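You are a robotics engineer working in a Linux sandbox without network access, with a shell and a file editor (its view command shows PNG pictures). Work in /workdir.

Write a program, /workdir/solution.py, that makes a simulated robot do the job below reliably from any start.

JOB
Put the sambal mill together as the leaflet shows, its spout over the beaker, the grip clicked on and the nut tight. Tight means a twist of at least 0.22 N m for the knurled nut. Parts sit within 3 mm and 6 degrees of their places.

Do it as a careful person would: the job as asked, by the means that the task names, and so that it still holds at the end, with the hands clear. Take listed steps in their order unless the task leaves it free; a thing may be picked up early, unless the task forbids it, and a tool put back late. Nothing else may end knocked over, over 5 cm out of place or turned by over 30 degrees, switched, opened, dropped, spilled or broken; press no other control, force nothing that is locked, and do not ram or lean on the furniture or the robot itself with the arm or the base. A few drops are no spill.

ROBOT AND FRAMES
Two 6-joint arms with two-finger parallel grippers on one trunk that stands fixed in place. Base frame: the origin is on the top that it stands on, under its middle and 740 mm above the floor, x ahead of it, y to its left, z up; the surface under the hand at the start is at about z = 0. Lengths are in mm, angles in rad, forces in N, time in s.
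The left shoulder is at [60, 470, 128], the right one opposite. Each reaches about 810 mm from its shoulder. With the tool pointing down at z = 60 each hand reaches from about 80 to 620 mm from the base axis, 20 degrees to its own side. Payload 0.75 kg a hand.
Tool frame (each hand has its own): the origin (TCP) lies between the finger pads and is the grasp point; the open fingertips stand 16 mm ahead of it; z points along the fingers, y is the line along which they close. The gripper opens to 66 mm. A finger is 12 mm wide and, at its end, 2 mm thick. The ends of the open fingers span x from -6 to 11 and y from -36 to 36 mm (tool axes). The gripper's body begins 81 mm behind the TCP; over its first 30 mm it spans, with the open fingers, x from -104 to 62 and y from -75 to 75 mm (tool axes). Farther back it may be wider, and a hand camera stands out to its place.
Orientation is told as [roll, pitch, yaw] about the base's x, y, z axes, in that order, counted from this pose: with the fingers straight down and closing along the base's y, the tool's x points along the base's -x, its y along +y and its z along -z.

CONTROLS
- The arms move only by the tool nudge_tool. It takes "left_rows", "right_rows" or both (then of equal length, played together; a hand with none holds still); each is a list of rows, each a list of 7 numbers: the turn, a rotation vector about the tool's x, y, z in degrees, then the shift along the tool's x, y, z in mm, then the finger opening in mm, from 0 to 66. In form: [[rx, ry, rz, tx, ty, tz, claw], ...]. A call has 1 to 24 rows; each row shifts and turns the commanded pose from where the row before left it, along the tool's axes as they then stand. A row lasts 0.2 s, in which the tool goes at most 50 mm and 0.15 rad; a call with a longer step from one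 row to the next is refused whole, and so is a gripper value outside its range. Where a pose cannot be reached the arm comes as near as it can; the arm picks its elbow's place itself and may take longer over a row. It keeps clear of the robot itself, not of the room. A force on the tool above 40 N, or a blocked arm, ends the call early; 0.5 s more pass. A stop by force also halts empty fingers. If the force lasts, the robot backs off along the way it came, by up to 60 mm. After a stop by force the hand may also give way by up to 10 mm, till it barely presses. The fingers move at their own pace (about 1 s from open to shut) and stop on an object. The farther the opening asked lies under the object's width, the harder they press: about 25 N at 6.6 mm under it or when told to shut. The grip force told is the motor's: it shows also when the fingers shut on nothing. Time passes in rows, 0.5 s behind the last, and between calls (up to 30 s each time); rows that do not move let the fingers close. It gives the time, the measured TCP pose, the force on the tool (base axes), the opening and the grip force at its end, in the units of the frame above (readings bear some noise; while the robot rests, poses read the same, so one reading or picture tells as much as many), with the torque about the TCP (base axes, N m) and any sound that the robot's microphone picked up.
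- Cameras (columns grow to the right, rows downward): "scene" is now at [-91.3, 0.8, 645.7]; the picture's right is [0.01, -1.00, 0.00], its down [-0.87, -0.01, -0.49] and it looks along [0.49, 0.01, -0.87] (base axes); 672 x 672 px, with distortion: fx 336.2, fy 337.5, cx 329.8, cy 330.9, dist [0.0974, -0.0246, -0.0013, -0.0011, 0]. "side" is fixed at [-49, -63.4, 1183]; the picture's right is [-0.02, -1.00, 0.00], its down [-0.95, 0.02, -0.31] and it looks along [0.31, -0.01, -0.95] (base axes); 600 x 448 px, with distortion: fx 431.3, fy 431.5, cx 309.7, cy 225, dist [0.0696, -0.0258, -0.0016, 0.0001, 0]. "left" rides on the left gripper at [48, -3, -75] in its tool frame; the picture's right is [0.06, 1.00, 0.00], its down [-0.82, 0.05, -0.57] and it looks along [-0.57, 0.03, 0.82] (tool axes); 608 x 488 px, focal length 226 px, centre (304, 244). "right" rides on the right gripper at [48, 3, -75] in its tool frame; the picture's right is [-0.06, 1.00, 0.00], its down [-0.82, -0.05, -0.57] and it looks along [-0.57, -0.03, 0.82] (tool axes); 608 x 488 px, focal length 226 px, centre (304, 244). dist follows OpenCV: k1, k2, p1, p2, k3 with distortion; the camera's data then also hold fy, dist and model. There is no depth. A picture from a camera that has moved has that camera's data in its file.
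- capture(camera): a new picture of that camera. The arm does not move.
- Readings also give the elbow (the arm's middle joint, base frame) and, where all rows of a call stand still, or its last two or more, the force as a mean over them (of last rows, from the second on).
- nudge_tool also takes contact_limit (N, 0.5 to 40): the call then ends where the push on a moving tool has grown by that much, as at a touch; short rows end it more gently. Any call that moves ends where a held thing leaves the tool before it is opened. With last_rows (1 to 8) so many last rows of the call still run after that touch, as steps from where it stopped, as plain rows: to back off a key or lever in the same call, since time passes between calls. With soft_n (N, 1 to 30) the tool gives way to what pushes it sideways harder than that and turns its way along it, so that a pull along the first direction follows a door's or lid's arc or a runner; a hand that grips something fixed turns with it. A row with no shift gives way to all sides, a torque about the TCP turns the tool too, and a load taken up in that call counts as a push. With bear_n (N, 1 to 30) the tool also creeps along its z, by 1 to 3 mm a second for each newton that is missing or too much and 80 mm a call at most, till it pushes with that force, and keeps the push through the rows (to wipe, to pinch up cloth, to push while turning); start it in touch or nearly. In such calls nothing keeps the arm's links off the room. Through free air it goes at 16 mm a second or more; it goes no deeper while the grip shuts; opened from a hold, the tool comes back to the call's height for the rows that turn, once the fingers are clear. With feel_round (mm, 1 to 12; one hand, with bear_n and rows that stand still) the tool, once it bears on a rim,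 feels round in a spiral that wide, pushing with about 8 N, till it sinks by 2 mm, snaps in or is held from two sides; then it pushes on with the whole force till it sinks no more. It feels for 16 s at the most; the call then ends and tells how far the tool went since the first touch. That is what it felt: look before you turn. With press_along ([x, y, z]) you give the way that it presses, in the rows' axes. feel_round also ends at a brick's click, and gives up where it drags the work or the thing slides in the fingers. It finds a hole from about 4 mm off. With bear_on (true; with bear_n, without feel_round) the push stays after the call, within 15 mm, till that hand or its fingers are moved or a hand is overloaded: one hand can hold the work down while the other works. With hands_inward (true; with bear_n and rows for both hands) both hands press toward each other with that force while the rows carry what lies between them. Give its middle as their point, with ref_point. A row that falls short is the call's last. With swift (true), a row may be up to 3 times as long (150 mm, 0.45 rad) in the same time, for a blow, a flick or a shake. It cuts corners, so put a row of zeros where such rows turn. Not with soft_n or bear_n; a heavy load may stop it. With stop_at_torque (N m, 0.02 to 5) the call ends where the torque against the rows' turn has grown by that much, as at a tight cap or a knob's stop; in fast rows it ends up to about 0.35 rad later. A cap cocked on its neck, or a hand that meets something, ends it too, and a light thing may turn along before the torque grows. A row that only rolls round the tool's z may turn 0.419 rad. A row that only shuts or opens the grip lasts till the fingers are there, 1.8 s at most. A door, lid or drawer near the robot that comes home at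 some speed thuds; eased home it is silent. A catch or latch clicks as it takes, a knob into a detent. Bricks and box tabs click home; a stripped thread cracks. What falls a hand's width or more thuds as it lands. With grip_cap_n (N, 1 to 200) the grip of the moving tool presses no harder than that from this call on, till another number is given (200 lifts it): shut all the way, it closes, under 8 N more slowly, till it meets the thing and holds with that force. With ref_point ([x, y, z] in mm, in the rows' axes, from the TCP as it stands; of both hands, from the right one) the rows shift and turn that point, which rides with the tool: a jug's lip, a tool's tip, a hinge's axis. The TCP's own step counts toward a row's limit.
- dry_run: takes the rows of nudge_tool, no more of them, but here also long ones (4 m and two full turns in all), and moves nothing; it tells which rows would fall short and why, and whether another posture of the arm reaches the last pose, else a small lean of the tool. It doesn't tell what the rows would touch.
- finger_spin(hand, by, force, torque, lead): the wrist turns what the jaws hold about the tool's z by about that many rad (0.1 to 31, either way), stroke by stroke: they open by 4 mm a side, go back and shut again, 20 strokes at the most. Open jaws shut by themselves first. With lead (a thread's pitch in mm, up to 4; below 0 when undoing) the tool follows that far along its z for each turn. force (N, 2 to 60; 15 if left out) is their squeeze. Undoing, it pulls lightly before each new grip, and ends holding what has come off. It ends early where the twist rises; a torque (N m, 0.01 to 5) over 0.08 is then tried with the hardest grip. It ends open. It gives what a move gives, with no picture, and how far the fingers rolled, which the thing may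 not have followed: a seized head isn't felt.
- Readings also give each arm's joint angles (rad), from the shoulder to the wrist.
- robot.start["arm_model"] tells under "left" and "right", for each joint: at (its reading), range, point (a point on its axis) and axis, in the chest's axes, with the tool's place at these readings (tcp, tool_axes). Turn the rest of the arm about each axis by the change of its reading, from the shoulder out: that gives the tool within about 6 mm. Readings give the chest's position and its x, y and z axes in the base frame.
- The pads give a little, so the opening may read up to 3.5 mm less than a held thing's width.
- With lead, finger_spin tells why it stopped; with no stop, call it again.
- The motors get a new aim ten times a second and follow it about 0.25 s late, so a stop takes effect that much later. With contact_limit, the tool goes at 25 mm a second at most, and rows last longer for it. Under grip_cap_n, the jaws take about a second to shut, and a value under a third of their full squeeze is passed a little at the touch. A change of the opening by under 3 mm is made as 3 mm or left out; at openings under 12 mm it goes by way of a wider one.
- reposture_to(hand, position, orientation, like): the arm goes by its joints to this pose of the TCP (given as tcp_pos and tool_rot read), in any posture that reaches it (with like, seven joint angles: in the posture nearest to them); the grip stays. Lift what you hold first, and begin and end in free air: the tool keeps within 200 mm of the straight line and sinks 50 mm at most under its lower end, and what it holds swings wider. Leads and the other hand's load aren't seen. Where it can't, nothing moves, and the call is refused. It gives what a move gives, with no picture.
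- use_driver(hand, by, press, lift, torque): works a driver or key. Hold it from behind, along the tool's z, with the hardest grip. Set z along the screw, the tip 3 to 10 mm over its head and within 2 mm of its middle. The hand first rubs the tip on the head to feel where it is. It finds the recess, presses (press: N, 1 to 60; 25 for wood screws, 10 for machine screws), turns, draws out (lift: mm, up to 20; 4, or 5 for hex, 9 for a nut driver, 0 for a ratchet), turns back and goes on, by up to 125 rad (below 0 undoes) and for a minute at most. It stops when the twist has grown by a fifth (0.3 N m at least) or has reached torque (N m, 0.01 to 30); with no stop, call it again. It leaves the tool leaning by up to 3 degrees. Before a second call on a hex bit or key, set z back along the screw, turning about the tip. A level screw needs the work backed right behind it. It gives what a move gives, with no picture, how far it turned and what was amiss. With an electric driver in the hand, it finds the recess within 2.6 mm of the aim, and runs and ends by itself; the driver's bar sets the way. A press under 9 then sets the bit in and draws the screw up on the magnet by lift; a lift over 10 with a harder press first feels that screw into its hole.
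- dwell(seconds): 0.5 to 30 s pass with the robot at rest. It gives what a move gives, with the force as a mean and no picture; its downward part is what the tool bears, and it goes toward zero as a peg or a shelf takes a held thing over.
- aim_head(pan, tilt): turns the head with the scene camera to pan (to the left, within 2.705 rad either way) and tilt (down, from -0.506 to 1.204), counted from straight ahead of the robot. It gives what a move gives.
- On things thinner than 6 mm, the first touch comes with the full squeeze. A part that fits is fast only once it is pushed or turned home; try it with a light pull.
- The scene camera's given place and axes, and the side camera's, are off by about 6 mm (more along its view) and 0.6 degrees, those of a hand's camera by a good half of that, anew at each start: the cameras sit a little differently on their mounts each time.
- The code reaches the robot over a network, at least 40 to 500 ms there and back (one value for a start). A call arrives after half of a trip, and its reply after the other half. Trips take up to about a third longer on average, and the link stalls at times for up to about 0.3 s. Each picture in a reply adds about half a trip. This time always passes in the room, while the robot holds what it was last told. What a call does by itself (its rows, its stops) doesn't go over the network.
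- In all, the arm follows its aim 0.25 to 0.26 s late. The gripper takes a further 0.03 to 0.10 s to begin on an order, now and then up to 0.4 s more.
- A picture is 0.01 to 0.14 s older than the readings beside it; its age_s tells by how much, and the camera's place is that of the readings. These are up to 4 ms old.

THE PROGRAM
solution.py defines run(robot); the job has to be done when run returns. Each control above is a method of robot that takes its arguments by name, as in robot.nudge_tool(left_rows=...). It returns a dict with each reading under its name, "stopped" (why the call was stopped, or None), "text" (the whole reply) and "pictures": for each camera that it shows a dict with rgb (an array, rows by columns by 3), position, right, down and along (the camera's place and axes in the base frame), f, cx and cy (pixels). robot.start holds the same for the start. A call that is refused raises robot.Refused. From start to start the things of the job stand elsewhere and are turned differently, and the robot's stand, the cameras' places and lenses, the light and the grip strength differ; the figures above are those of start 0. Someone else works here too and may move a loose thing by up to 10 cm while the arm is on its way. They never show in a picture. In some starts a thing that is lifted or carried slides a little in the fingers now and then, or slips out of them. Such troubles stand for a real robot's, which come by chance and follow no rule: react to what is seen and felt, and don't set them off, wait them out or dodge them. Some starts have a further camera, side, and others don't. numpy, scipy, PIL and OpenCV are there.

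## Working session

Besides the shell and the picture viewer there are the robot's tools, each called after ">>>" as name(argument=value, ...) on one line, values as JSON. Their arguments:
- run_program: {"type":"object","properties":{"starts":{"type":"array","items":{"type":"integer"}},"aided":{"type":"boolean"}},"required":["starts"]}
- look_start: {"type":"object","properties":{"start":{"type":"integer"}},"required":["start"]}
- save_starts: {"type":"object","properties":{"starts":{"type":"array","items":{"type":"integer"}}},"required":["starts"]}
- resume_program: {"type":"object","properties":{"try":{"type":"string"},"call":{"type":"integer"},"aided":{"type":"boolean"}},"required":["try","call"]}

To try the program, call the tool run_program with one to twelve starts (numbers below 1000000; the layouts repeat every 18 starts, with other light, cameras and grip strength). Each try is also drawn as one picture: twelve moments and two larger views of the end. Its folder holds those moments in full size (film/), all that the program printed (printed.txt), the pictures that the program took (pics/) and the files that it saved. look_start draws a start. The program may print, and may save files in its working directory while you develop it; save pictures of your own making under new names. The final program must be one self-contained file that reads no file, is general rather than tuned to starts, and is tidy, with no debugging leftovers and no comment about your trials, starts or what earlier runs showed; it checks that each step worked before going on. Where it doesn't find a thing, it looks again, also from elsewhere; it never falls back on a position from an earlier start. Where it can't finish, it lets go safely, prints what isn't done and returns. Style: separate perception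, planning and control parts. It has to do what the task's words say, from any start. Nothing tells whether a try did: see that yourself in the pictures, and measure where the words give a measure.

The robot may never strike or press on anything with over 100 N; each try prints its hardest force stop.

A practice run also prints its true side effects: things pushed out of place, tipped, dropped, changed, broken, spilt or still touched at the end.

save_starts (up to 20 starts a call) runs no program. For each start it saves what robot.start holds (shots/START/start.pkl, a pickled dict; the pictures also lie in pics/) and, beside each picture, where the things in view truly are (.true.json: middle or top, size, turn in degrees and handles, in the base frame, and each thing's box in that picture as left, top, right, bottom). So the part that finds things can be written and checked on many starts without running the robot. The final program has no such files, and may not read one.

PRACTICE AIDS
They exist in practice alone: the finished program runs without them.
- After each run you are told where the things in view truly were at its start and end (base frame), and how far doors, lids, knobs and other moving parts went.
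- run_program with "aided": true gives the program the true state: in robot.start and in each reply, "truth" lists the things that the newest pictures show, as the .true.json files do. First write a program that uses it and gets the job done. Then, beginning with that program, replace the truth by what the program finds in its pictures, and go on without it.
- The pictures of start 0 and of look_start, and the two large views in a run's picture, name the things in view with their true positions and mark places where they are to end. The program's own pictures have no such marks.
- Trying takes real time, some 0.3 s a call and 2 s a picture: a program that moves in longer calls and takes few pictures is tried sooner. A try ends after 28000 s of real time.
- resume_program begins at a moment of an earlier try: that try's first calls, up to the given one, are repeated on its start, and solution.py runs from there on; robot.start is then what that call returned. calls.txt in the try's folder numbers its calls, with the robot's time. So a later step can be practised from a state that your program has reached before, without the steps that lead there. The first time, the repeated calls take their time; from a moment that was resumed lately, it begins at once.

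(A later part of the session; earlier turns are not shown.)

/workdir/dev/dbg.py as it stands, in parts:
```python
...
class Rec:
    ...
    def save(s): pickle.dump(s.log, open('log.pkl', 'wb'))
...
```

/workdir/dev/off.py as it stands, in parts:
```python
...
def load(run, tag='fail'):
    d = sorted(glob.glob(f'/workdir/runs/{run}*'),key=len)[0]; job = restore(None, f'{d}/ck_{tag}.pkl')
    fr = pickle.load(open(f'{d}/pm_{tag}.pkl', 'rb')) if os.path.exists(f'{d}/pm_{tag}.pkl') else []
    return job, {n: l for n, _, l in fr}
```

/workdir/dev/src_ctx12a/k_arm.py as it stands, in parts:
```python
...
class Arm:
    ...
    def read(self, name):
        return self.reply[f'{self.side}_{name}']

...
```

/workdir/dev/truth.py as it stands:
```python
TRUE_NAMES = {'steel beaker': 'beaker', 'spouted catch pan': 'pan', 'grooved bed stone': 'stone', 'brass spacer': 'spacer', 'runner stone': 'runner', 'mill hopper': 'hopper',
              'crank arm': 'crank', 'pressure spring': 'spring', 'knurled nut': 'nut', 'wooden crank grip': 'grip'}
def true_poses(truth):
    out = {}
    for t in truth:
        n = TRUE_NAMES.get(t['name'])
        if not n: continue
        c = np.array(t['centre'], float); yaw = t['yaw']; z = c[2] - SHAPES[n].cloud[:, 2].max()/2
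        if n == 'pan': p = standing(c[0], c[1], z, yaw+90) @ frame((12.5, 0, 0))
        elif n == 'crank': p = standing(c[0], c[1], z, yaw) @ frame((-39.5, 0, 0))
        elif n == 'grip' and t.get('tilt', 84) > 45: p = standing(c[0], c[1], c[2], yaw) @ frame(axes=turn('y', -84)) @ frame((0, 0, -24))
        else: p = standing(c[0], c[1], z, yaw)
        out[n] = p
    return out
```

View /workdir/runs/052_start110/film.png

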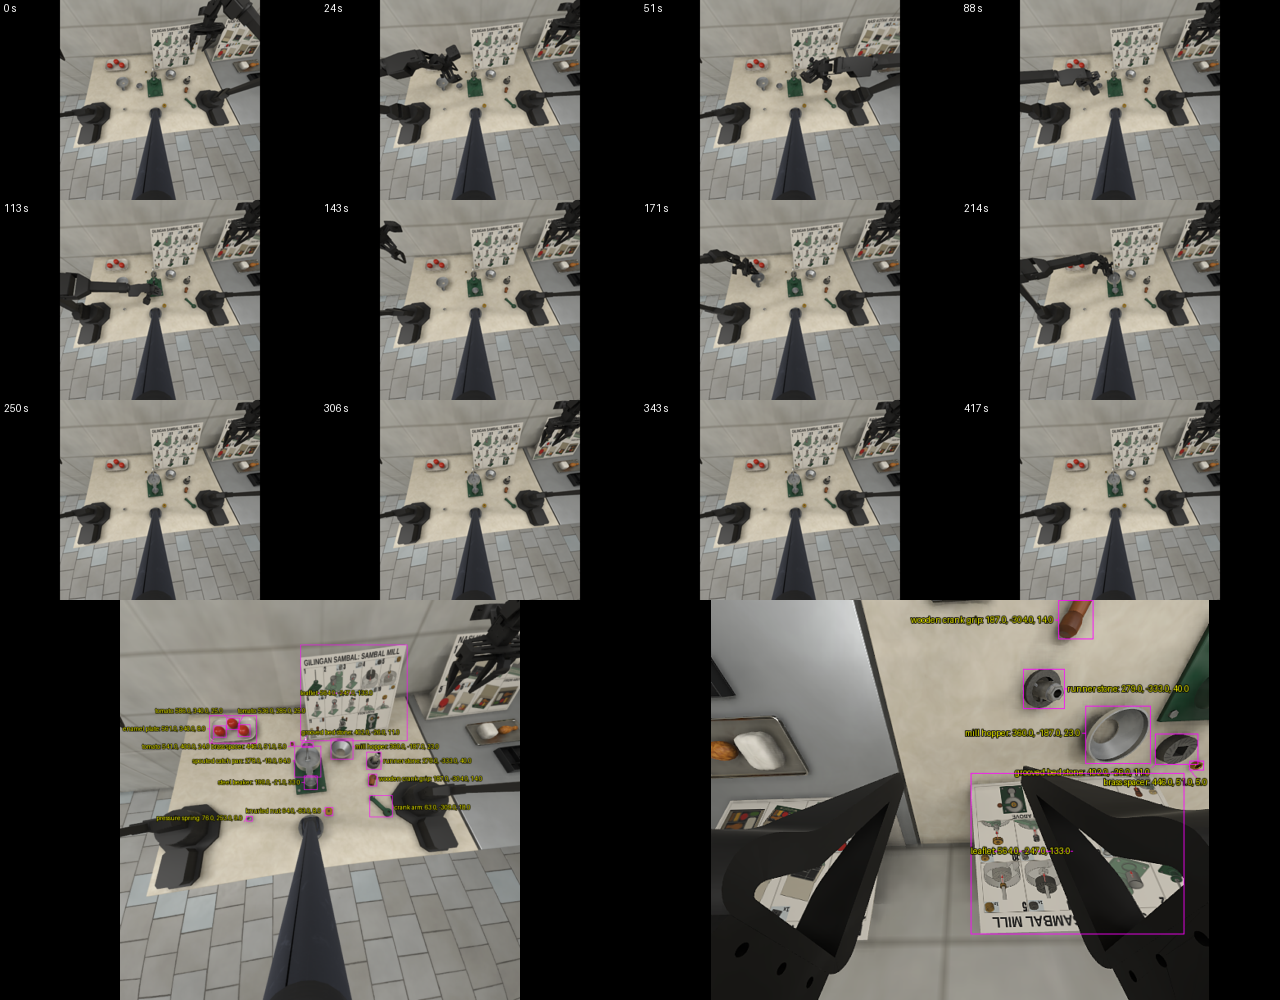

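```bash
cd /workdir/runs/052_start110; ls; ls pics | grep -v json | tail -30; sed -n 125,210p calls.txt | cut -c1-220
```

```text
calls.txt
film
film.png
pics
printed.txt
solution.py
077_left.png
084_left.png
088_scene.png
090_left.png
094_left.png
108_left.png
112_left.png
132_left.png
149_left.png
155_left.png
158_scene.png
160_left.png
164_scene.png
167_right.png
173_scene.png
176_right.png
182_scene.png
185_right.png
191_scene.png
195_right.png
201_scene.png
204_right.png
210_scene.png
213_right.png
218_scene.png
221_right.png
226_scene.png
229_right.png
234_scene.png
237_right.png
125 228.6 s nudge_tool
126 232.9 s nudge_tool
127 234.4 s nudge_tool
128 234.6 s capture
129 239.4 s nudge_tool
130 239.7 s capture
131 243.8 s nudge_tool
132 244.0 s capture
133 245.7 s nudge_tool
134 247.0 s nudge_tool
135 250.0 s nudge_tool
136 250.2 s capture
137 257.9 s nudge_tool
138 258.8 s nudge_tool
139 259.0 s capture
140 263.4 s nudge_tool
141 264.7 s nudge_tool
142 266.0 s nudge_tool
143 269.8 s nudge_tool
144 270.0 s capture
145 276.2 s nudge_tool
146 277.1 s nudge_tool
147 277.3 s capture
148 281.9 s nudge_tool
149 283.2 s nudge_tool
150 284.5 s nudge_tool
151 288.0 s nudge_tool
152 288.2 s capture
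153 294.3 s nudge_tool
154 295.4 s nudge_tool
155 295.6 s capture
156 300.4 s nudge_tool
157 301.6 s nudge_tool
158 303.0 s nudge_tool
159 306.3 s nudge_tool
160 306.5 s capture
161 308.0 s reposture_to
162 313.5 s nudge_tool
163 314.7 s nudge_tool
164 314.9 s capture
165 319.2 s nudge_tool
166 320.5 s nudge_tool
167 321.8 s nudge_tool
168 325.4 s nudge_tool
169 325.5 s capture
170 331.6 s nudge_tool
171 332.5 s nudge_tool
172 332.7 s capture
173 337.2 s nudge_tool
174 338.5 s nudge_tool
175 339.8 s nudge_tool
176 343.3 s nudge_tool
177 343.5 s capture
178 349.5 s nudge_tool
179 350.6 s nudge_tool
180 350.8 s capture
181 355.3 s nudge_tool
182 356.6 s nudge_tool
183 357.9 s nudge_tool
184 361.4 s nudge_tool
185 361.6 s capture
186 367.7 s nudge_tool
187 368.8 s nudge_tool
188 368.9 s capture
189 373.4 s nudge_tool
190 374.7 s nudge_tool
191 376.0 s nudge_tool
192 379.6 s nudge_tool
193 379.8 s capture
194 386.0 s nudge_tool
195 386.9 s nudge_tool
196 387.1 s capture
197 391.6 s nudge_tool
198 392.9 s nudge_tool
199 394.2 s nudge_tool
200 397.7 s nudge_tool
201 397.9 s capture
202 404.2 s nudge_tool
203 405.3 s nudge_tool
204 405.5 s capture
205 410.2 s nudge_tool
206 411.5 s nudge_tool
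207 412.8 s nudge_tool
208 416.4 s nudge_tool
```

```bash
cd /workdir/runs/052_start110; cat pics/167_right.json | head -c 900; echo; python - <<'E'
from PIL import Image
import glob
fs=['158_scene','160_left','167_right','176_right']
ims=[Image.open(f'pics/{f}.png').convert('RGB').resize((600,500)) for f in fs]
W=Image.new('RGB',(1200,1000))
for i,m in enumerate(ims): W.paste(m,((i%2)*600,(i//2)*500))
W.save('/workdir/v/a.png')
E
cd /workdir/dev; cat src/k_arm.py; cat build.sh
```

```text
{"position": [642.7, -556.6, 206.8], "right": [0.3824, -0.9236, 0.0274], "down": [-0.9201, -0.3779, 0.1028], "along": [-0.0846, -0.0645, -0.9943], "f": 226.1, "cx": 304.0, "cy": 244.0, "age_s": 0.02}
# ======================================================================================================
# Control: one arm
# ======================================================================================================

FRICTION = np.array([0.4, 0.5, 0.5, 0.45, 0.25, 0.45])  # degrees by which each joint trails its command
STIFFNESS = np.array([43.0, 265.0, 227.0, 10.0, 37.0, 10.4])  # N m per rad


class Load(NamedTuple):
    """A part in the fingers, its pose in the hand's frame and the hold with which it was taken."""
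    name: str
    pose: np.ndarray
    hold: Hold


def in_rows(start, end):
    """Poses up to end, so close together that a row can take each step."""
    step = step_between(start, end)
    count = int(max(np.linalg.norm(step[:3]) / 49, np.linalg.norm(step[3:]) / 8.4)) + 1
    return [stepped(start, step * row / count) for row in range(1, count)] + [end]


class Arm:
    """One arm with its gripper and camera. Poses are true ones, save for reading and command."""

    def __init__(self, robot, side, world):
        self.robot, self.side, self.world = robot, side, world
        self._note(robot.start)
        self.command, self.claw = self.reading, 66.0
        self.sag = np.array([0.0, 0.14, -0.45, 0.0, 0.15, 0.0])
        self.told_mount = inverse(self.reading) @ View(robot.start['pictures'][side]).pose
        self.mounts = [(0.5, self.told_mount), fit_mount(robot.start['pictures'][side], self.told_mount, self.width)]
        self.view, self.load = None, None
        self.free_push, self.lost, self.unsure, self.clicked = 3.5, 0.0, False, False

    def _note(self, reply):
        self.reply = reply
        axes = Rotation.from_euler('xyz', self.read('tool_rot')).as_matrix() @ TOOL_DOWN
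        self.reading = frame(self.read('tcp_pos'), axes)

    def read(self, name):
        return self.reply[f'{self.side}_{name}']

    @property
    def width(self):
        return self.read('gripper_width')

    @property
    def mount(self):
        """The camera's pose on the hand, by the best fit of the fingers in its pictures."""
        return max(self.mounts, key=lambda entry: entry[0])[1]

    @property
    def offsets(self):
        return self.world.calibration.offsets(self.side)

    @property
    def joints(self):
        return joints_for(self.side, self.reading) + self.offsets

    @property
    def pose(self):
        return tool_pose(self.side, self.joints)

    def carried(self):
        """(shape, pose) of what the hand holds."""
        return [(SHAPES[self.load.name], self.pose @ self.load.pose)] if self.load else []

    def as_read(self, pose):
        return tool_pose(self.side, joints_for(self.side, pose) - self.offsets)

    def send(self, commands):
        """Runs a row for each commanded pose; tells whether they all ran."""
        commands = [pose for a, b in zip([self.command] + commands, commands) for pose in in_rows(a, b)]
        for first in range(0, len(commands), 24):
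            poses = [self.command] + commands[first:first + 24]
            steps = [inverse(a) @ b for a, b in zip(poses, poses[1:])]
            rows = [[round(float(value), 5) for value in (*rotvec(step[:3, :3]), *step[:3, 3], self.claw)]
                    for step in steps]
            self._note(self.robot.nudge_tool(**{f'{self.side}_rows': rows}))
            short = 'short by' in self.reply['text']
            ran = not (self.reply['stopped'] or (short and np.any(np.array(rows)[:, :6])))
            self.command = poses[-1] if ran else self.reading
            self.unsure |= short
            self.clicked |= bool(re.search('heard:.*(click|snap)', self.reply['text']))
            if self.load and self.width < max(self.load.hold.width - 6, 0.8):
                name, self.load = self.load.name, None
                raise Trouble(f'the {name} has slipped out of the fingers')
            if not ran:
                return False
        return True

    def go(self, *route, step=45.0):
        """Goes by these joint angles, makes up for the joints' friction and learns how they sag."""
        if self.unsure:
            self.anchor()
        change = route[-1] - (route[-2] if len(route) > 1 else self.joints)
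        aims = [joints - self.offsets + self.sag for joints in route]
        last = aims[-1] + FRICTION * np.sign(change) * (np.abs(change) > 0.15)
        stops = [joints_for(self.side, self.command)] + aims[:-1] + [last]
        line = [aim for a, b in zip(stops, stops[1:]) for aim in joint_line(self.side, a, b, step, min(7.5, step / 3))]
        if not self.send([tool_pose(self.side, aim) for aim in line + [last, aims[-1]]]):
            raise Trouble(f'the {self.side} arm was held up')
        miss, self.lost = route[-1] - self.joints, 0.0
        self.sag += 0.6 * np.clip(miss, -1, 1)
        self.unsure |= np.abs(miss).max() > 3 and not self.load
        say('  miss', miss, self.sag, level=2)

    def anchor(self):
        """Commands the present pose outright: after a row has fallen short, the command is not known exactly.
        Close to the robot's body this is refused, and is put off."""
        pose = tool_pose(self.side, joints_for(self.side, self.reading) + self.sag)
        angles = Rotation.from_matrix(pose[:3, :3] @ TOOL_DOWN).as_euler('xyz')
        with suppress(self.robot.Refused):
            self._note(self.robot.reposture_to(hand=self.side, position=pose[:3, 3].tolist(),
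                                               orientation=angles.tolist(), like=self.read('joint angles')))
            self.command, self.unsure = pose, False

    def sweep(self, poses, push=0.0):
        """Runs through closely spaced poses, making up for the joints' friction and pushing down with that many
        newtons; tells whether it got to the end."""
        way = np.array([joints_for(self.side, pose) for pose in poses])
        aims = way - self.offsets + self.sag + FRICTION * np.tanh(np.gradient(way, axis=0) / 0.2)
        return self.send([tool_pose(self.side, aim) for aim in aims + self.bend(FINGERTIPS, push)])

    def reach(self, pose, step=15.0):
        """A short move to a pose, repeated while the hand is still turned amiss."""
        for _ in range(3):
            self.go(joints_for(self.side, pose), step=step)
            if np.linalg.norm(step_between(self.pose, pose)[3:]) < 0.6:
                break

    def glide(self, shift, step=8.0, rest=1):
        """Shifts the command without turning it."""
        shift = self.as_read(shifted(self.pose, shift))[:3, 3] - self.reading[:3, 3]
        count = int(np.ceil(np.linalg.norm(shift) / step)) or 1
        return self.send([shifted(self.command, shift * min(row / count, 1)) for row in range(1, count + rest + 1)])

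    def descend(self, point, target, steer=True, push=3.5, stride=8.0):
        """Lowers a point of the hand to the target, steering it on the way while the joints are in motion.
        It stops where it pushes by that many newtons; gives the height that is left."""
        reach = (target - SHOULDERS[self.side]) * (1, 1, 0)
        out, across = unit(reach), np.cross(UP, unit(reach))
        miss = target - carry(self.pose, point)
        while miss[2] < -0.7 and not self.held_up(push):
            height = -miss[2]
            step = np.clip(height / 3 + self.lost / 3, 2.0 if steer else 3.5, stride)
            shift = -UP * step
            if steer:
                way = np.sign(miss @ across)
                lag = (joints_for(self.side, self.command) - joints_for(self.side, self.reading))[0]
                slack = np.radians(np.clip(0.15 - way * lag, 0.0, 0.5)) * np.linalg.norm(reach)
                shift += out * np.clip(0.9 * miss @ out, -0.45 * step, 0.45 * step)
                shift += across * (0.6 * miss @ across + way * slack) * (abs(miss @ across) > 0.4)
            ran = self.glide(shift, 4.0)
            miss, force = target - carry(self.pose, point), self.read('contact_force')[2]
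            say('  down', miss, step, self.read('contact_force'), level=2)
            if height + miss[2] > 0.7 * step:
                self.free_push, self.lost = np.clip(force, 2.0, 5.0), 0.0
            else:
                self.lost += step - height - miss[2]
            if not ran:
                break
        return max(-miss[2], 0.0)

    def bend(self, point, force):
        """By how much each joint must be commanded beyond its angle for a point of the hand to push down so hard."""
        joints = self.joints
        heights = [carry(tool_pose(self.side, joints + step), point)[2] for step in np.eye(6) * 0.01]
        levers = np.degrees((np.array(heights) - carry(self.pose, point)[2]) / 0.01) / 1000
        return -np.degrees(force * levers / STIFFNESS)

    def press(self, point, force):
        """Adds that many newtons to the downward push of a point of the hand."""
        start = joints_for(self.side, self.command)
        aims = joint_line(self.side, start, start + self.bend(point, force), 5.0, 2.0)
        return self.send([tool_pose(self.side, aim) for aim in aims])

    def held_up(self, push):
        return self.lost > 12 + 1.7 * push or (self.lost > 3 and self.read('contact_force')[2] > self.free_push + push)

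    def ease_off(self):
        """Takes back the push with which a descent has ended."""
        if self.lost > 1:
            self.glide(UP * self.lost)
        self.lost = 0.0

    def rise(self, height, step=12.0):
        """Lifts the hand straight up by about that much, or as far as the arm reaches."""
        top, self.lost = self.pose[2, 3] + height, 0.0
        for _ in range(4):
            lift = top - self.pose[2, 3]
            while lift > 4 and joint_room(joints_for(self.side, shifted(self.pose, UP * lift))) < -8:
                lift -= 4
            if lift <= 4:
                break
            self.glide(UP * lift, step)

    def wiggle(self, point, radius, twist):
        """Circles a point of the hand ever wider and twists the hand about it, keeping the push."""
        start, height = self.command, self.pose[2, 3]
        pivot = carry(start, point)
        commands = []
        for row in range(1, 24):
            swell = min(1.0, 0.5 + row / 32)
            shift = turn('z', row * 52) @ (radius * swell, 0, 0)
            axes = turn('z', twist * swell * np.sin(row * 0.62))
            commands.append(frame(pivot + shift, axes) @ shifted(start, -pivot))
        self.send(commands + [start])
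        self.lost = max(self.lost - height + self.pose[2, 3], 0.0)

    def grip(self, opening):
        self.claw = opening
        self.send([self.command] * 3)

    def would_show(self, points, hand):
        """The share of the points that the camera would have well in sight with the hand at that pose."""
        view = copy(self.view)
        view.pose = hand @ self.mount
        mask_fingers(view, hand, self.claw)
        return view.shows(view.project(points), 20).mean()

    def look(self):
        """A picture of the hand's camera, placed truly and with the fingers masked."""
        picture = self.robot.capture(camera=self.side)['pictures'][self.side]
        view = View(picture)
        self.reading = view.pose @ inverse(self.told_mount)
        if len(self.mounts) < 6:
            self.mounts.append(fit_mount(picture, self.told_mount, self.width))
        view.pose = self.pose @ self.mount
        mask_fingers(view, self.pose, self.width)
        self.view = view
        return view
#!/bin/bash
# build.sh RESUME_PKL|None "step step"
cd /workdir/dev; for f in src/*.py dbg.py ${3:-t_run.py}; do cat $f; echo; echo; done > ../solution.py
python - "$1" "$2" <<'P'
import sys,re
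s=open('/workdir/solution.py').read(); r=None if sys.argv[1]=='None' else '/workdir/runs/'+sys.argv[1]
s=re.sub(r'RESUME, STEPS = .*', f'RESUME, STEPS = {r!r}, {sys.argv[2].split()!r}', s); open('/workdir/solution.py','w').write(s); compile(s,'s','exec')
P
```

View /workdir/v/a.png

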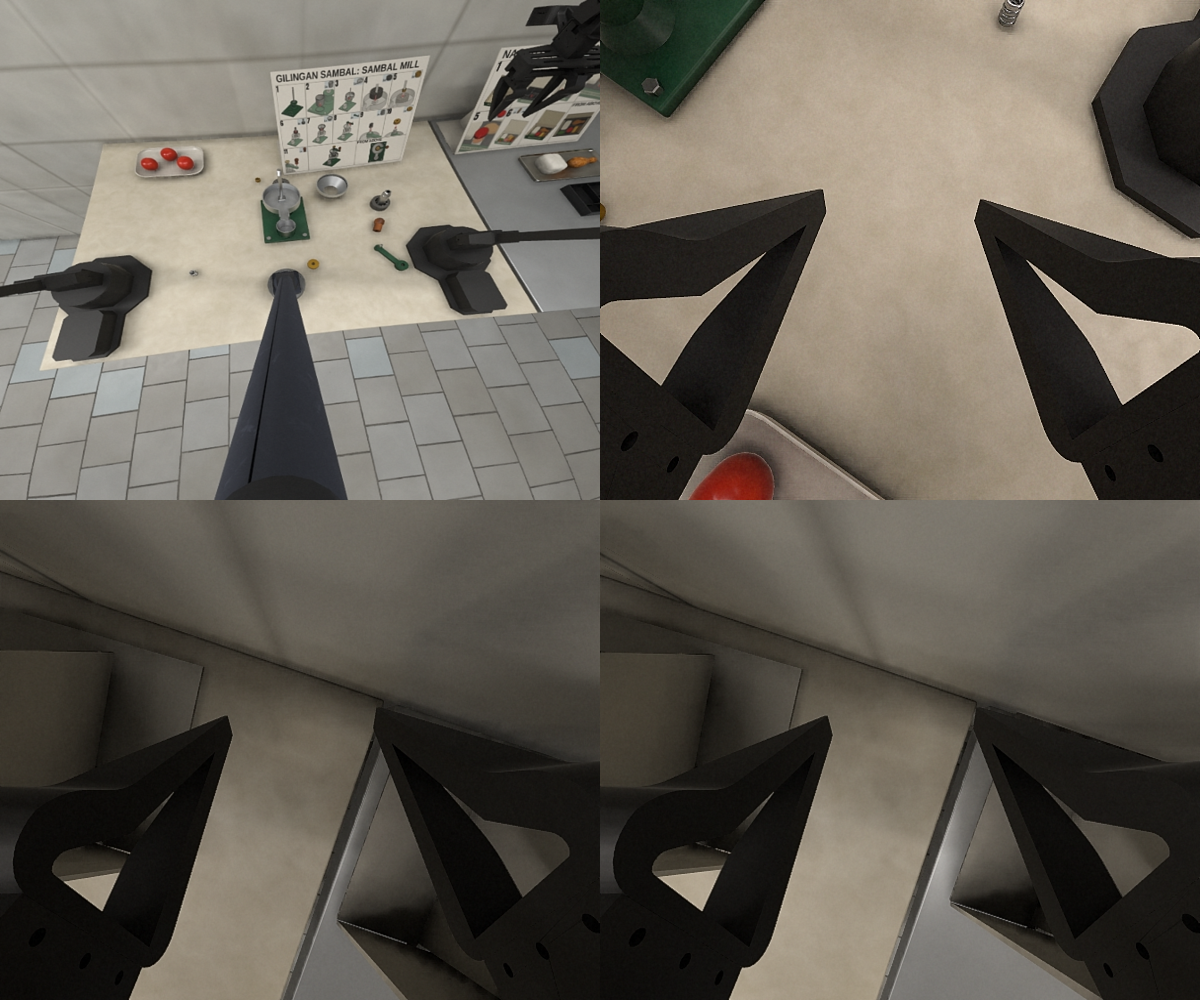

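```bash
cd /workdir/dev; cp ../solution.py /workdir/dev/clean_052.py; cat src/d_survey.py; cat t_run.py; ./build.sh None "find stone"
```

```text
# ======================================================================================================
# Perception: finding the things on the table
# ======================================================================================================

TABLE_X, TABLE_Y, CELL = (-190.0, 720.0), (-580.0, 580.0), 2.5
TABLE_GRID = np.stack(np.meshgrid(np.arange(*TABLE_X, CELL), np.arange(*TABLE_Y, CELL), indexing='ij'), -1)

# Of each part: its colour, the radius and height of its bulk, and the turn by which it looks a little different.
LOOKS = {'beaker': ('grey', 26, 36, 8), 'pan': ('grey', 52, 20, 12), 'stone': ('dark', 28, 14, 15),
         'spacer': ('brass', 9, 6, 15), 'runner': ('dark', 29, 18, 10), 'hopper': ('grey', 48, 36, 10),
         'crank': ('green', 16, 9, 8), 'spring': ('grey', 10, 9, 15), 'nut': ('brass', 16, 9, 12),
         'grip': ('wood', 16, 14, 15)}
TWINS = {'pan': 'hopper', 'stone': 'runner'}  # parts that may be taken for each other from afar
RESTING_DOUBT, CLOSE_DOUBT, PERCHED_DOUBT = (6, 6, 2, 0.6, 0.6, 6), (8, 8, 1.2, 0.6, 0.6, 6), (8, 8, 4, 5, 5, 6)


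def settled(name, pose, eye):
    """The pose moved along the line of sight till the part is within a millimetre of the table, if it is near it."""
    height = carry(pose, SHAPES[name].cloud)[:, 2].min()
    sight = middle_of(name, pose) - eye
    return shifted(pose, sight / sight[2] * (np.clip(height, -1, 1) - height)) if height < 7 else pose


def ramp(values, low, high):
    return np.clip((values - low) / (high - low), 0, 1).astype(np.float32)


def from_above(view, layer, z):
    """A layer of the picture, laid out on the table's grid at this height."""
    pixels = view.project(np.dstack([TABLE_GRID, np.full(TABLE_GRID.shape[:2], z)])).astype(np.float32)
    return cv2.remap(layer.astype(np.float32), pixels[..., 0], pixels[..., 1], cv2.INTER_LINEAR)


def colour_layers(view):
    """How much each pixel looks like each material, judged against the bare table around it."""
    tone = np.log(cv2.GaussianBlur(view.rgb.astype(np.float32), (0, 0), 0.7) + 3)
    tone = np.dstack([tone.mean(2), tone[..., 0] - tone[..., 1], tone[..., 1] - tone[..., 2]])
    spots = view.project(np.dstack([TABLE_GRID, np.zeros(TABLE_GRID.shape[:2])])[20:-80:3, 40:-40:3].reshape(-1, 3))
    spots = np.round(spots[view.shows(spots)]).astype(np.intp)
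    table = np.median(tone[spots[:, 1], spots[:, 0]], 0)
    for limits in ((0.3, 0.06, 0.08), (0.12, 0.04, 0.05)):
        bare = ((np.abs(tone - table) < limits).all(2) & ~view.blocked).astype(np.float32)[..., None]
        sums = cv2.blur(cv2.blur(np.dstack([tone * bare, bare]), (61, 61)), (61, 61))
        table = (sums[..., :3] + 0.02 * table) / (sums[..., 3:] + 0.02)
    light, red, yellow = np.moveaxis(tone - table, 2, 0)
    grey = ramp(np.abs(red), 0.16, 0.1) * ramp(yellow, 0.16, 0.08) * ramp(light + 2 * yellow, -0.16, -0.36)
    layers = {'grey': grey, 'dark': grey * ramp(light, -0.35, -0.55), 'green': ramp(red, -0.12, -0.25),
              'brass': ramp(yellow - red, 0.05, 0.2) * ramp(red, -0.02, 0.05),
              'wood': ramp(red, 0.16, 0.28) * ramp(red, 0.9, 0.7) * ramp(yellow - red, 0.15, 0.0),
              'any': np.maximum(ramp(light, -0.25, -0.45), ramp(np.hypot(red, yellow), 0.12, 0.2))}
    return {name: layer * ~view.blocked for name, layer in layers.items()}


def yellowness(view, pose, radius):
    """How yellow the picture is along a circle round the pose's origin."""
    ring = circle(radius, 1.0)
    pixels = view.project(carry(pose, np.c_[ring, np.zeros(len(ring))]))
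    at = np.round(pixels[view.shows(pixels)]).astype(np.intp)
    tone = np.log(view.rgb[at[:, 1], at[:, 0]] + 3.0)
    return np.percentile(tone[:, 1] - tone[:, 2], 65) if len(at) else 0.0


def peaks(scores, count, floor, apart):
    """Table positions of the highest local peaks."""
    found = np.argwhere((scores == ndimage.maximum_filter(scores, int(apart / CELL))) & (scores > floor))
    found = found[np.argsort(-scores[found[:, 0], found[:, 1]])[:count]]
    return TABLE_GRID[found[:, 0], found[:, 1]]


def disc_mean(grid, radius):
    size = 2 * int(round(radius / CELL)) + 1
    disc = cv2.getStructuringElement(cv2.MORPH_ELLIPSE, (size, size)).astype(np.float32)
    return cv2.filter2D(grid, -1, disc / disc.sum())


def covered_by(view, things, border):
    return np.any([silhouette(view, shape, pose, border) for shape, pose in things], 0)


def find_base(view):
    """The base's fit in a picture of the whole table, or None."""
    green = from_above(view, colour_layers(view)['green'], PLATE_TOP)
    middles = peaks(disc_mean(green, 70), 1, 0.3, 100)
    if not len(middles):
        return None
    starts = [standing(*middles[0], 0, yaw) @ frame((25, 0, 0)) for yaw in range(0, 360, 6)]
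    bare = Group([(SHAPES[name], np.eye(4), 1.0) for name in ('base', 'spindle')])
    fit = seek_shape(view, bare, starts, (10, 10, 6, 0.7, 0.7, 4), 36, ROBOT_BODY, keep=5)
    return fit if fit.score > 0.3 else None


def find_leaflet(view, base):
    """The pose of the leaflet, which leans somewhere behind the base, or None."""
    starts = [standing(base[0, 3] + 200, y, 0, yaw) @ frame(axes=turn('y', 26))
              for y in (-280, 0, 280) for yaw in (-4, 0, 4)]
    fit = seek_shape(view, SHAPES['leaflet'], starts, (10, 10, 4, 0.7, 2, 4), 145, keep=5)
    return fit.pose if fit.score > 0.3 else None


def find_clutter(view, known):
    """Points that stand for whatever else lies on the table."""
    strange = colour_layers(view)['any'] * ~covered_by(view, known, 9)
    cells = TABLE_GRID[::4, ::4][(disc_mean(from_above(view, strange, 10), 8) > 0.5)[::4, ::4]]
    return np.vstack([np.c_[cells, np.full(len(cells), z)] for z in (10, 30, 50)])


class Search:
    """Seeks parts in one picture; known lists the (shape, pose) of all that stands fixed."""

    def __init__(self, view, known):
        self.view, self.known, self.free = view, known, ~covered_by(view, known, 2)
        self.layers = {name: layer * self.free for name, layer in colour_layers(view).items()}

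    def shown(self, name, pose):
        """The share of a part so placed that the picture would show."""
        pixels = self.view.project(carry(pose, SHAPES[name].cloud))
        at = np.round(pixels[self.view.shows(pixels)]).astype(np.intp)
        return self.free[at[:, 1], at[:, 0]].sum() / len(pixels)

    def merit(self, name, fit):
        """How well the edges and the colours inside and round a fit bear it out."""
        outline, near, wide = (silhouette(self.view, SHAPES[name], fit.pose, border) for border in (0, 2, 5))
        inside, outside = outline & self.free & ~self.view.blocked, wide & ~near
        if not inside.any() or not outside.any():
            return 0.0
        layer = self.layers[LOOKS[name][0]]
        filled = min(1.0, layer[inside].mean() / 0.45)
        return fit.score * min(1.0, 1.6 * self.shown(name, fit.pose)) * filled * (1 - layer[outside].mean()) ** 2

    def recheck(self, name, pose):
        """(merit, name, pose) of a part near where it is supposed to be."""
        fit = seek_shape(self.view, SHAPES[name], [pose], RESTING_DOUBT, 9, self.known, keep=2)
        return self.merit(name, fit), name, fit.pose

    def sightings(self, name, falls=()):
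        """(merit, name, pose) wherever the part may be, as it is laid out or after one of these falls."""
        colour, radius, height, _ = LOOKS[name]
        grid = from_above(self.view, self.layers[colour], height)
        around = from_above(self.view, np.maximum(self.layers[colour], self.layers['any']), height)
        near, wide = 1.1 * radius + 5, 1.5 * radius + 14
        rim = (disc_mean(around, wide) * wide ** 2 - disc_mean(around, near) * near ** 2) / (wide ** 2 - near ** 2)
        fits = [seek_resting(self.view, name, standing(x, y) @ at_rest(name, fall),
                             10 + (0.7 if fall else 0.15) * radius, self.known)
                for x, y in peaks(disc_mean(grid, radius) - rim, 5, 0.12, 2 * radius) for fall in (None, *falls)]
        return [(self.merit(name, fit), name, fit.pose) for fit in fits]


def share_out(found):
    """Gives each part at most one (merit, pose) and each place at most one part, so that the merits add up best."""
    names, places, best = sorted({name for _, name, _ in found}), [], {}
    for merit, name, pose in sorted(found, key=lambda entry: -entry[0]):
        middle = middle_of(name, pose)[:2]
        near = [np.linalg.norm(middle - place) < 0.7 * (LOOKS[name][1] + radius) + 8 for place, radius in places]
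        if not any(near):
            places.append((middle, LOOKS[name][1]))
        if merit > 0.25:
            best.setdefault((names.index(name), (near + [True]).index(True)), (merit, pose))
    merits = np.zeros((len(names), len(places)))
    for at, (merit, _) in best.items():
        merits[at] = merit ** 2
    return {names[row]: best[row, column] for row, column in zip(*linear_sum_assignment(-merits))
            if (row, column) in best}


def seek_resting(view, name, start, reach, others, doubt=RESTING_DOUBT):
    """Seeks a part that rests on the table near the start, at any yaw."""
    middle, yaws = middle_of(name, start), range(0, symmetry(name, start) or 1, LOOKS[name][3])
    starts = [frame(middle, turn('z', yaw)) @ shifted(start, -middle) for yaw in yaws]
    keep = 3 if len(starts) < 5 else max(6, len(starts) // 3)
    return seek_shape(view, SHAPES[name], starts, doubt, reach, others, keep)


def seek_askew(view, name, start, reach, others):
    """Seeks a part that has come to rest on some edge, lifted and tilted from the start."""
    turned = spun(start, (-8, 0, 8) if name == 'crank' else (0,))
    starts = [stepped(pose, np.r_[0, 0, lift, turn('z', way) @ (tilt, 0, 0)])
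              for pose, lift, tilt, way in product(turned, (3, 12), (9, 18), range(0, 360, 30))]
    return seek_shape(view, SHAPES[name], starts, PERCHED_DOUBT, reach, others, 10)
RESUME, STEPS = None, []
def run(robot):
    robot = Rec(robot); STATE['quiet'] = 1; job = None
    try:
        job = restore(robot, RESUME) if RESUME else Job(robot)
        steps = list(job.steps().items()); tags = [n.split()[0] if n.split()[0] != 'fit' else n.split()[-1] for n, _ in steps]
        first = tags.index(STEPS[0]) if STEPS else 0; last = tags.index(STEPS[-1]) if len(STEPS) > 1 else len(tags)
        if RESUME and any(a.load for a in job.arms.values()) or RESUME and '/ck_t' in RESUME and 'tighten' not in RESUME: job.recover()
        done = []
        for tag, (name, step) in list(zip(tags, steps))[first:last + 1]:
            job.persist(step); checkpoint(job, tag); robot.save(); done.append(f"{tag}@{STATE['calls']}")
            if tag == 'find': say('cal', job.world.calibration.state, [step_between(a.told_mount, a.mount) for a in job.arms.values()])
        job.withdraw()
    except Exception:
        post_mortem(job)
    print(' '.join(done)); robot.save()
```

>>> run_program(starts=[110], aided=true)

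```text
start 110: the program ran to its end; ended at 323 s after 190 calls; force stops 0; side effects: none; picture: runs/053_start110/film.png
truly, at the start (base frame, mm): steel beaker middle [267.0, 117.0, 23.0], turned 132.0 degrees; spouted catch pan middle [324.0, 273.0, 14.0], turned -83.0 degrees; grooved bed stone middle [402.0, -26.0, 11.0], turned 4.0 degrees; brass spacer middle [446.0, 51.0, 5.0], turned -89.0 degrees; runner stone middle [279.0, -333.0, 40.0], turned 122.0 degrees; mill hopper middle [360.0, -187.0, 23.0], turned -64.0 degrees; crank arm middle [63.0, -309.0, 18.0], turned 33.0 degrees; pressure spring middle [76.0, 253.0, 9.0], turned 52.0 degrees; knurled nut middle [64.0, -83.0, 8.0], turned -87.0 degrees; wooden crank grip middle [187.0, -304.0, 14.0], turned 156.0 degrees; leaflet middle [564.0, -247.0, 133.0], turned -88.0 degrees; tomato middle [541.0, 400.0, 24.0], turned -90.0 degrees; tomato middle [536.0, 285.0, 25.0], turned -10.0 degrees; enamel plate middle [561.0, 340.0, 8.0], turned -90.0 degrees; tomato middle [586.0, 340.0, 25.0], turned -50.0 degrees
truly, at the end (base frame, mm): steel beaker middle [199.0, -21.0, 33.0], turned 100.0 degrees; spouted catch pan middle [278.0, -19.0, 84.0], turned -91.0 degrees; grooved bed stone middle [291.0, -20.0, 85.0], turned -1.0 degrees; brass spacer middle [446.0, 51.0, 5.0], turned -89.0 degrees; runner stone middle [279.0, -333.0, 40.0], turned 122.0 degrees; mill hopper middle [360.0, -187.0, 23.0], turned -64.0 degrees; crank arm middle [63.0, -309.0, 18.0], turned 33.0 degrees; pressure spring middle [76.0, 253.0, 9.0], turned 52.0 degrees; knurled nut middle [64.0, -83.0, 8.0], turned -87.0 degrees; wooden crank grip middle [187.0, -304.0, 14.0], turned 156.0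 degrees; tomato middle [541.0, 400.0, 24.0], turned -90.0 degrees; leaflet middle [564.0, -247.0, 133.0], turned -88.0 degrees; tomato middle [536.0, 285.0, 25.0], turned -10.0 degrees
find@23 make@25 beaker@66 pan@127 stone@187
```

```bash
cd /workdir/dev; cat off.py; ls ../runs/052_start110/pics | grep png | tr '\n' ' '; echo; grep "seen\|plan \|part " ../runs/053_start110/log.txt | cut -c1-150 | head -60; cat tools.py | head -40
```

```text
"""offline: job, frames = load('031')"""
exec(open('/workdir/dev/tools.py').read())
exec(open('/workdir/dev/dbg.py').read())
def say(*a, level=1): print(*a) if level < 2 else None
def show(*a, **k): pass
def load(run, tag='fail'):
    d = sorted(glob.glob(f'/workdir/runs/{run}*'),key=len)[0]; job = restore(None, f'{d}/ck_{tag}.pkl')
    fr = pickle.load(open(f'{d}/pm_{tag}.pkl', 'rb')) if os.path.exists(f'{d}/pm_{tag}.pkl') else []
    return job, {n: l for n, _, l in fr}
000_left.png 000_right.png 000_scene.png 000_side.png 002_scene.png 005_left.png 009_left.png 014_left.png 016_left.png 022_right.png 025_right.png 030_right.png 032_right.png 035_scene.png 036_scene.png 040_left.png 044_left.png 058_left.png 062_left.png 077_left.png 084_left.png 088_scene.png 090_left.png 094_left.png 108_left.png 112_left.png 132_left.png 149_left.png 155_left.png 158_scene.png 160_left.png 164_scene.png 167_right.png 173_scene.png 176_right.png 182_scene.png 185_right.png 191_scene.png 195_right.png 201_scene.png 204_right.png 210_scene.png 213_right.png 218_scene.png 221_right.png 226_scene.png 229_right.png 234_scene.png 237_right.png 
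[25]   seen beaker 0.81 [270.29 113.56 -0.28]
[25]   seen crank 0.84 [ 30.01 -330.79 -0.44]
[25]   seen grip 0.79 [ 165.21 -294.94 11.39]
[25]   seen hopper 0.67 [ 360.3 -190.54 -1.17]
[25]   seen nut 0.92 [ 65.65 -84.13 -0.17]
[25]   seen pan 0.61 [340.67 268.8 0.36]
[25]   seen runner 0.79 [ 279.08 -335.4 -0.6 ]
[25]   seen spacer 0.74 [447.06 46.42 0.12]
[25]   seen spring 0.54 [ 78.95 250.33 -0.09]
[25]   seen stone 0.34 [278.45 251.35 -0.71]
[26]   seen beaker 0.80 [270.43 113.6 -0.59]
[26]   seen crank 0.84 [ 29.96 -330.62 -0.62]
[26]   seen grip 0.79 [ 164.98 -295.37 11.36]
[26]   seen hopper 0.67 [ 360.79 -190.74 -1.98]
[26]   seen nut 0.92 [ 65.71 -84.1 -0.35]
[26]   seen pan 0.60 [340.42 268.87 0.57]
[26]   seen runner 0.79 [ 279.29 -335.67 -1.11]
[26]   seen spacer 0.74 [445.62 46.33 0.46]
[26]   seen spring 0.53 [ 79.04 250.62 -0.16]
[26]   seen stone 0.34 [278.01 250.81 -1.41]
[26] plan beaker left 0.60 True [-72.68 15.95 113.27 36.95 48.01 82.73] [-83.01 25.89 94.32 31. 46.22 108.53] (52.5, 66, 0.0) None
[29] part beaker 0.51 712.82 [1.38 0.74 0.27 0. 0. 0. ] [0.28 0.2 0.35]
[32] part beaker 0.67 983.41 [-0.41 -0.08 0.61 0. 0. 0. ] [0.12 0.11 0.12]
[69]   seen crank 0.84 [ 29.96 -330.64 -0.74]
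[69]   seen grip 0.79 [ 165.01 -295.5 11.32]
[69]   seen hopper 0.67 [ 360.48 -190.58 -1.69]
[69]   seen nut 0.92 [ 65.76 -84.12 -0.53]
[69]   seen pan 0.58 [340.43 268.86 0.63]
[69]   seen runner 0.79 [ 279.38 -335.85 -1.3 ]
[69]   seen spacer 0.73 [446.82 46.35 0.51]
[69]   seen spring 0.53 [ 79.01 250.55 -0.24]
[69]   seen stone 0.59 [403.8 -29.89 -0.34]
[69] plan pan left 1.53 True [-44.34 -3.14 144.04 53.68 30.05 84.2 ] [-73.93 23.95 87.49 32.44 63.24 93.13] (3, 22, 0.3) None
[72] part pan 0.57 1399.03 [ 1.32 2.09 -0.31 -0. -0. 0.36] [0.16 0.09 0.23]
[75] part pan 0.46 1339.65 [ 0.16 -0.49 0.77 0. -0. 0.55] [0.09 0.07 0.18]
[130]   seen crank 0.84 [ 30.04 -330.75 -0.85]
[130]   seen grip 0.79 [ 165.04 -295.44 11.28]
[130]   seen hopper 0.61 [ 360.28 -190.56 -1.53]
[130]   seen nut 0.92 [ 65.81 -84.18 -0.7 ]
[130]   seen runner 0.79 [ 279.29 -335.85 -1.24]
[130]   seen spacer 0.75 [445.22 46.3 0.82]
[130]   seen spring 0.55 [ 79.33 250.8 -0.31]
[130] plan stone left 4.03 True [-42.37 52.65 53.65 -43.06 70.26 -87.64] [-50.77 29.46 81.5 -44.63 61.25 -90.54] (58, 66, 0.0) None
[132] part stone 0.84 429.94 [ 0.09 -2.69 1.35 0. 0. 3.93] [0.19 0.24 0.45]
[135] part stone 0.71 493.28 [ 0.8 0.92 0. 0. -0. -0.2 ] [0.17 0.18 0.24]
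import json, glob, pickle, sys, os, time
import numpy as np, cv2
from PIL import Image, ImageDraw
np.set_printoptions(suppress=True, precision=2, linewidth=170)
for _f in sorted(glob.glob('/workdir/dev/src/*.py')):
    exec(compile(open(_f).read(), _f, 'exec'))
def loadv(path):
    d = json.load(open(path.replace('.png', '.json'))); d['rgb'] = np.array(Image.open(path).convert('RGB'))
    return View(d)
def overlay(view, items, scale=3, box=None, pad=12, others=(), gamma=0.7, size=None, text=None):
    pix = []
    for k, (shape, pose) in enumerate(items):
        t = Trace(view, shape, pose, [o for j, o in enumerate(items) if j != k] + list(others))
        pix.append(t.place(pose)[1])
    if box is None:
        allp = np.vstack(pix)
        if len(allp) == 0: allp = np.array([[0, 0], view.size])
        lo = np.maximum(allp.min(0)-pad, 0).astype(int); hi = np.minimum(allp.max(0)+pad, view.size).astype(int)
        box = (*lo, *hi)
    if size: scale = size/max(box[2]-box[0], box[3]-box[1])
    im = Image.fromarray((255*(view.rgb/255.)**gamma).astype(np.uint8)).crop(box)
    im = im.resize((int(im.width*scale), int(im.height*scale)), Image.BICUBIC)
    d = ImageDraw.Draw(im)
    for k, P in enumerate(pix):
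        for u, v in (P+0.5-box[:2])*scale:
            d.rectangle((u-0.5, v-0.5, u+0.5, v+0.5), fill=[(255, 0, 0), (0, 80, 255), (255, 0, 255), (255, 255, 0)][k % 4])
    if text: d.text((2, 2), text, fill=(255, 0, 255))
    return im
def tile(ims, out, cols=4):
    w = max(i.width for i in ims); h = max(i.height for i in ims)
    W = Image.new('RGB', (w*min(cols, len(ims)), h*((len(ims)+cols-1)//cols)))
    for i, im in enumerate(ims): W.paste(im, ((i % cols)*w, (i//cols)*h))
    W.save(out)
def search(view, shape, pose, doubt, n=150, keep=6, others=(), seed=0):
    rng = np.random.default_rng(seed); tr = Trace(view, shape, pose, others)
    c = [stepped(pose, rng.normal(size=6)*doubt*0.8) for _ in range(n*10)]
    s = [tr.score(p, 1.4) for p in c]
    fits = [fit_shape(view, shape, c[i], doubt, others, prior=pose) for i in np.argsort(s)[::-1][:keep]]
    return max(fits, key=lambda f: f.score)
def report(shape, obs, spread=1.3):
```

```bash
cd /workdir/dev; cat > z1.py <<'E'
exec(open('off.py').read())
import re
rows=[]
for d in sorted(glob.glob('/workdir/shots/*')):
    fs=glob.glob(d+'/pics/*scene.true.json')
    if not fs: continue
    t=json.load(open(fs[0]))
    t=t if isinstance(t,list) else t.get('things',t)
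    rows.append((int(os.path.basename(d)),t))
print(len(rows)); print(json.dumps(rows[0][1])[:1500])
E
python z1.py; ls /workdir/shots | tr '\n' ' '; cat src/g_clear.py
```

```text
18
[{"name": "steel beaker", "centre": [452.0, 362.0, 23.0], "size": [56.0, 56.0, 45.0], "yaw": 81.0, "tilt": 0, "foot_top_z": [0.0, 45.0], "box": [164, 245, 196, 276]}, {"name": "spouted catch pan", "centre": [360.0, 222.0, 14.0], "size": [110.0, 135.0, 28.0], "yaw": 98.0, "tilt": 0, "foot_top_z": [0.0, 28.0], "box": [209, 268, 263, 325]}, {"name": "grooved bed stone", "centre": [136.0, 192.0, 11.0], "size": [58.0, 58.0, 22.0], "yaw": 44.0, "tilt": 0, "foot_top_z": [0.0, 22.0], "box": [219, 374, 252, 407]}, {"name": "brass spacer", "centre": [237.0, 312.0, 5.0], "size": [18.0, 18.0, 10.0], "yaw": 137.0, "tilt": 0, "foot_top_z": [0.0, 10.0], "box": [181, 341, 191, 350]}, {"name": "runner stone", "centre": [242.0, -116.0, 40.0], "size": [58.0, 58.0, 80.0], "yaw": -6.0, "tilt": 0, "foot_top_z": [0.0, 80.0], "box": [374, 322, 402, 357]}, {"name": "mill hopper", "centre": [394.0, -116.0, 23.0], "size": [102.0, 102.0, 46.0], "yaw": 91.0, "tilt": 0, "foot_top_z": [0.0, 46.0], "box": [362, 258, 408, 299]}, {"name": "crank arm", "centre": [367.0, -318.0, 18.0], "size": [113.0, 34.0, 35.0], "yaw": -66.0, "tilt": 0, "foot_top_z": [0.0, 35.0], "box": [449, 279, 497, 309]}, {"name": "pressure spring", "centre": [522.0, 126.0, 9.0], "size": [19.0, 19.0, 18.0], "yaw": -74.0, "tilt": 0, "foot_top_z": [0.0, 18.0], "box": [280, 240, 288, 250]}, {"name": "knurled nut", "centre": [182.0, -227.0, 8.0], "size": [34.0, 34.0, 15.0], "yaw": -113.0, "tilt": 0, "foot_top_z": [0.0, 15.0], "box": [436, 360
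0 1 10 11 12 13 14 15 16 17 2 3 4 5 6 7 8 9 # ======================================================================================================
# Planning: keeping clear of things
# ======================================================================================================

# Boxes (x0, x1, y0, y1, z0, z1) round the gripper's rail, motor, wrist and what is mounted on it.
HAND_BOXES = [(-20, 20, -75, 75, -98, -81), (-24, 24, -26, 26, -160, -98), (-25, 25, -35, 35, -222, -160),
              (-104, -58, -22, 22, -128, -106), (-60, -20, -22, 22, -135, -112), (44, 62, -10, 10, -94, -74),
              (20, 50, -10, 10, -98, -84)]
FAR_ENOUGH, FOREARM_RADIUS = 40.0, 42.0
# The robot keeps its hands out of this room round the mast and round the foot of each arm.
KEEP_OUT = [(Shape().lathe([(0, 0), (55, 0), (55, 52), (0, 52)]).prism(regular(4, 74), 46, 116), standing(0, 0)),
            (Shape().prism(regular(4, 50), 0, 450), frame((-10, 0, 105), turn('y', -19))),
            *((Shape().lathe([(0, 0), (114, 0), (114, 86), (76, 92), (74, 160), (0, 160)]), standing(*shoulder[:2]))
              for shoulder in SHOULDERS.values())]


def box_corners(x0, x1, y0, y1, z0, z1):
    return np.array([(x, y, z) for x in (x0, x1) for y in (y0, y1) for z in (z0, z1)], float)


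class Bulk:
    """The room that the hand takes up at an opening, with the corners of a load, as convex pieces."""

    def __init__(self, opening, load=None):
        wedge = np.vstack([box_corners(-2.5, 8, 0, 2, 17, 17), box_corners(-18, 16.4, 0, 22, -27, -27)])
        root = np.vstack([box_corners(-27, 20, 5, 25, -25, -25), box_corners(-27, 20, 5, 38, -81, -81)])
        fingers = [(piece + (0, opening / 2, 0)) * (1, sign, 1) for piece in (wedge, root) for sign in (-1, 1)]
        pieces = fingers + [box_corners(*box) for box in HAND_BOXES] + ([] if load is None else [load])
        self.corners, self.body = np.vstack(pieces), np.vstack(pieces[2:])
        self.low, self.high = self.corners.min(0) - FAR_ENOUGH, self.corners.max(0) + FAR_ENOUGH
        self.planes = np.concatenate([np.resize(np.unique(ConvexHull(piece).equations.round(4), axis=0), (6, 4))
                                      for piece in pieces]).astype(np.float32)

    def gap_to(self, points):
        """The least distance to points given in the hand's frame."""
        points = points[((points > self.low) & (points < self.high)).all(1)].astype(np.float32)
        beyond = self.planes[:, :3] @ points.T + self.planes[:, 3:]
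        return float(beyond.reshape(len(self.planes) // 6, 6, -1).max(1).min(initial=FAR_ENOUGH))


@lru_cache
def empty_hand(opening):
    return Bulk(opening)


def load_corners(name, pose):
    """The corners of a box round a part at this pose."""
    return carry(pose, box_corners(*np.c_[SHAPES[name].low, SHAPES[name].high].ravel()))


class Obstacles:
    """Points on everything that an arm must not touch."""

    def __init__(self, things, clutter=np.zeros((0, 3))):
        self.points = np.vstack([carry(pose, shape.cloud) for shape, pose in things + KEEP_OUT] + [clutter])
        self.tree, self.tall = cKDTree(self.points), self.points[self.points[:, 2] > 100][::3]

    def gap(self, side, joints, bulk, tips_too=True):
        """The least distance of hand and forearm from the points and from the table."""
        elbow, wrist, pose = arm_points(side, joints)
        near = self.points[self.tree.query_ball_point(carry(pose, (-15, 0, -70)), 190.0, return_sorted=False)]
        along = np.clip((self.tall - elbow) @ (wrist - elbow) / FOREARM ** 2, 0, 1)
        forearm = np.linalg.norm(self.tall - elbow - along[:, None] * (wrist - elbow), axis=1).min(initial=200.0)
        table = carry(pose, bulk.corners if tips_too else bulk.body)[:, 2].min()
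        return min(bulk.gap_to(carry(inverse(pose), near)), forearm - FOREARM_RADIUS, table)


def meets_robot(name, pose):
    """Whether a part so placed would reach well into the robot's body."""
    points = carry(pose, SHAPES[name].cloud)
    return any(shape.holds(carry(inverse(place), points)).mean() > 0.05 for shape, place in ROBOT_BODY)


def is_free(side, pose, opening, obstacles, margin):
    """Whether the arm reaches the pose and keeps that margin there."""
    joints = joints_for(side, pose)
    return joint_room(joints) > 0 and obstacles.gap(side, joints, empty_hand(round(opening))) > margin


def joint_line(side, start, end, step, swing=7.5):
    """Joint angles from start (left out) to end, so close that the tool goes at most step mm and swing degrees."""
    poses = [tool_pose(side, start + share * (end - start)) for share in np.linspace(0, 1, 9)]
    moves = np.array([step_between(a, b) for a, b in zip(poses, poses[1:])])
    count = max(np.linalg.norm(moves[:, :3], axis=1).max() * 8 / step, np.abs(end - start).max() / 10,
                np.linalg.norm(moves[:, 3:], axis=1).max() * 8 / swing, 1)
    return list(np.linspace(start, end, int(np.ceil(count)) + 1)[1:])


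def find_route(side, start, end, bulk, obstacles):
    """Joint angles to pass on the way to end that keep a margin, which grows from what the two ends allow."""
    ends = [(tool_pose(side, joints), obstacles.gap(side, joints, bulk) - 2) for joints in (start, end)]

    def free(a, b):
        for joints in joint_line(side, a, b, 15.0, 5.0):
            pose = tool_pose(side, joints)
            need = min(margin, *(gap + growth * np.linalg.norm(pose[:3, 3] - at[:3, 3]) for at, gap in ends))
            if obstacles.gap(side, joints, bulk) < need:
                return False
        return True

    def moved(pose, shift):
        return joints_for(side, shifted(pose, shift))

    chance, halfway = np.random.default_rng(0), tool_pose(side, (start + end) / 2)
    for margin, growth in ((25.0, 0.15), (16.0, 0.06), (9.0, 0.02)):
        if free(start, end):
            return [end]
        for count in range(160):
            spread = min(count * 3.0, 110.0)
            first, last = (moved(pose, chance.normal(0, spread, 3) * (1, 1, 0) + UP * chance.uniform(0, 330 - min(
                pose[2, 3], 270))) for pose, _ in ends)
            middle = moved(halfway, chance.normal(0, spread, 3) + UP * chance.uniform(20, 160))
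            for stops in ([middle], [first], [last], [first, last]):
                route = [start, *stops, end]
                if min(map(joint_room, stops)) > 0 and all(map(free, route, route[1:])):
                    return route[1:]
    raise Trouble('there is no free way for the arm')
```

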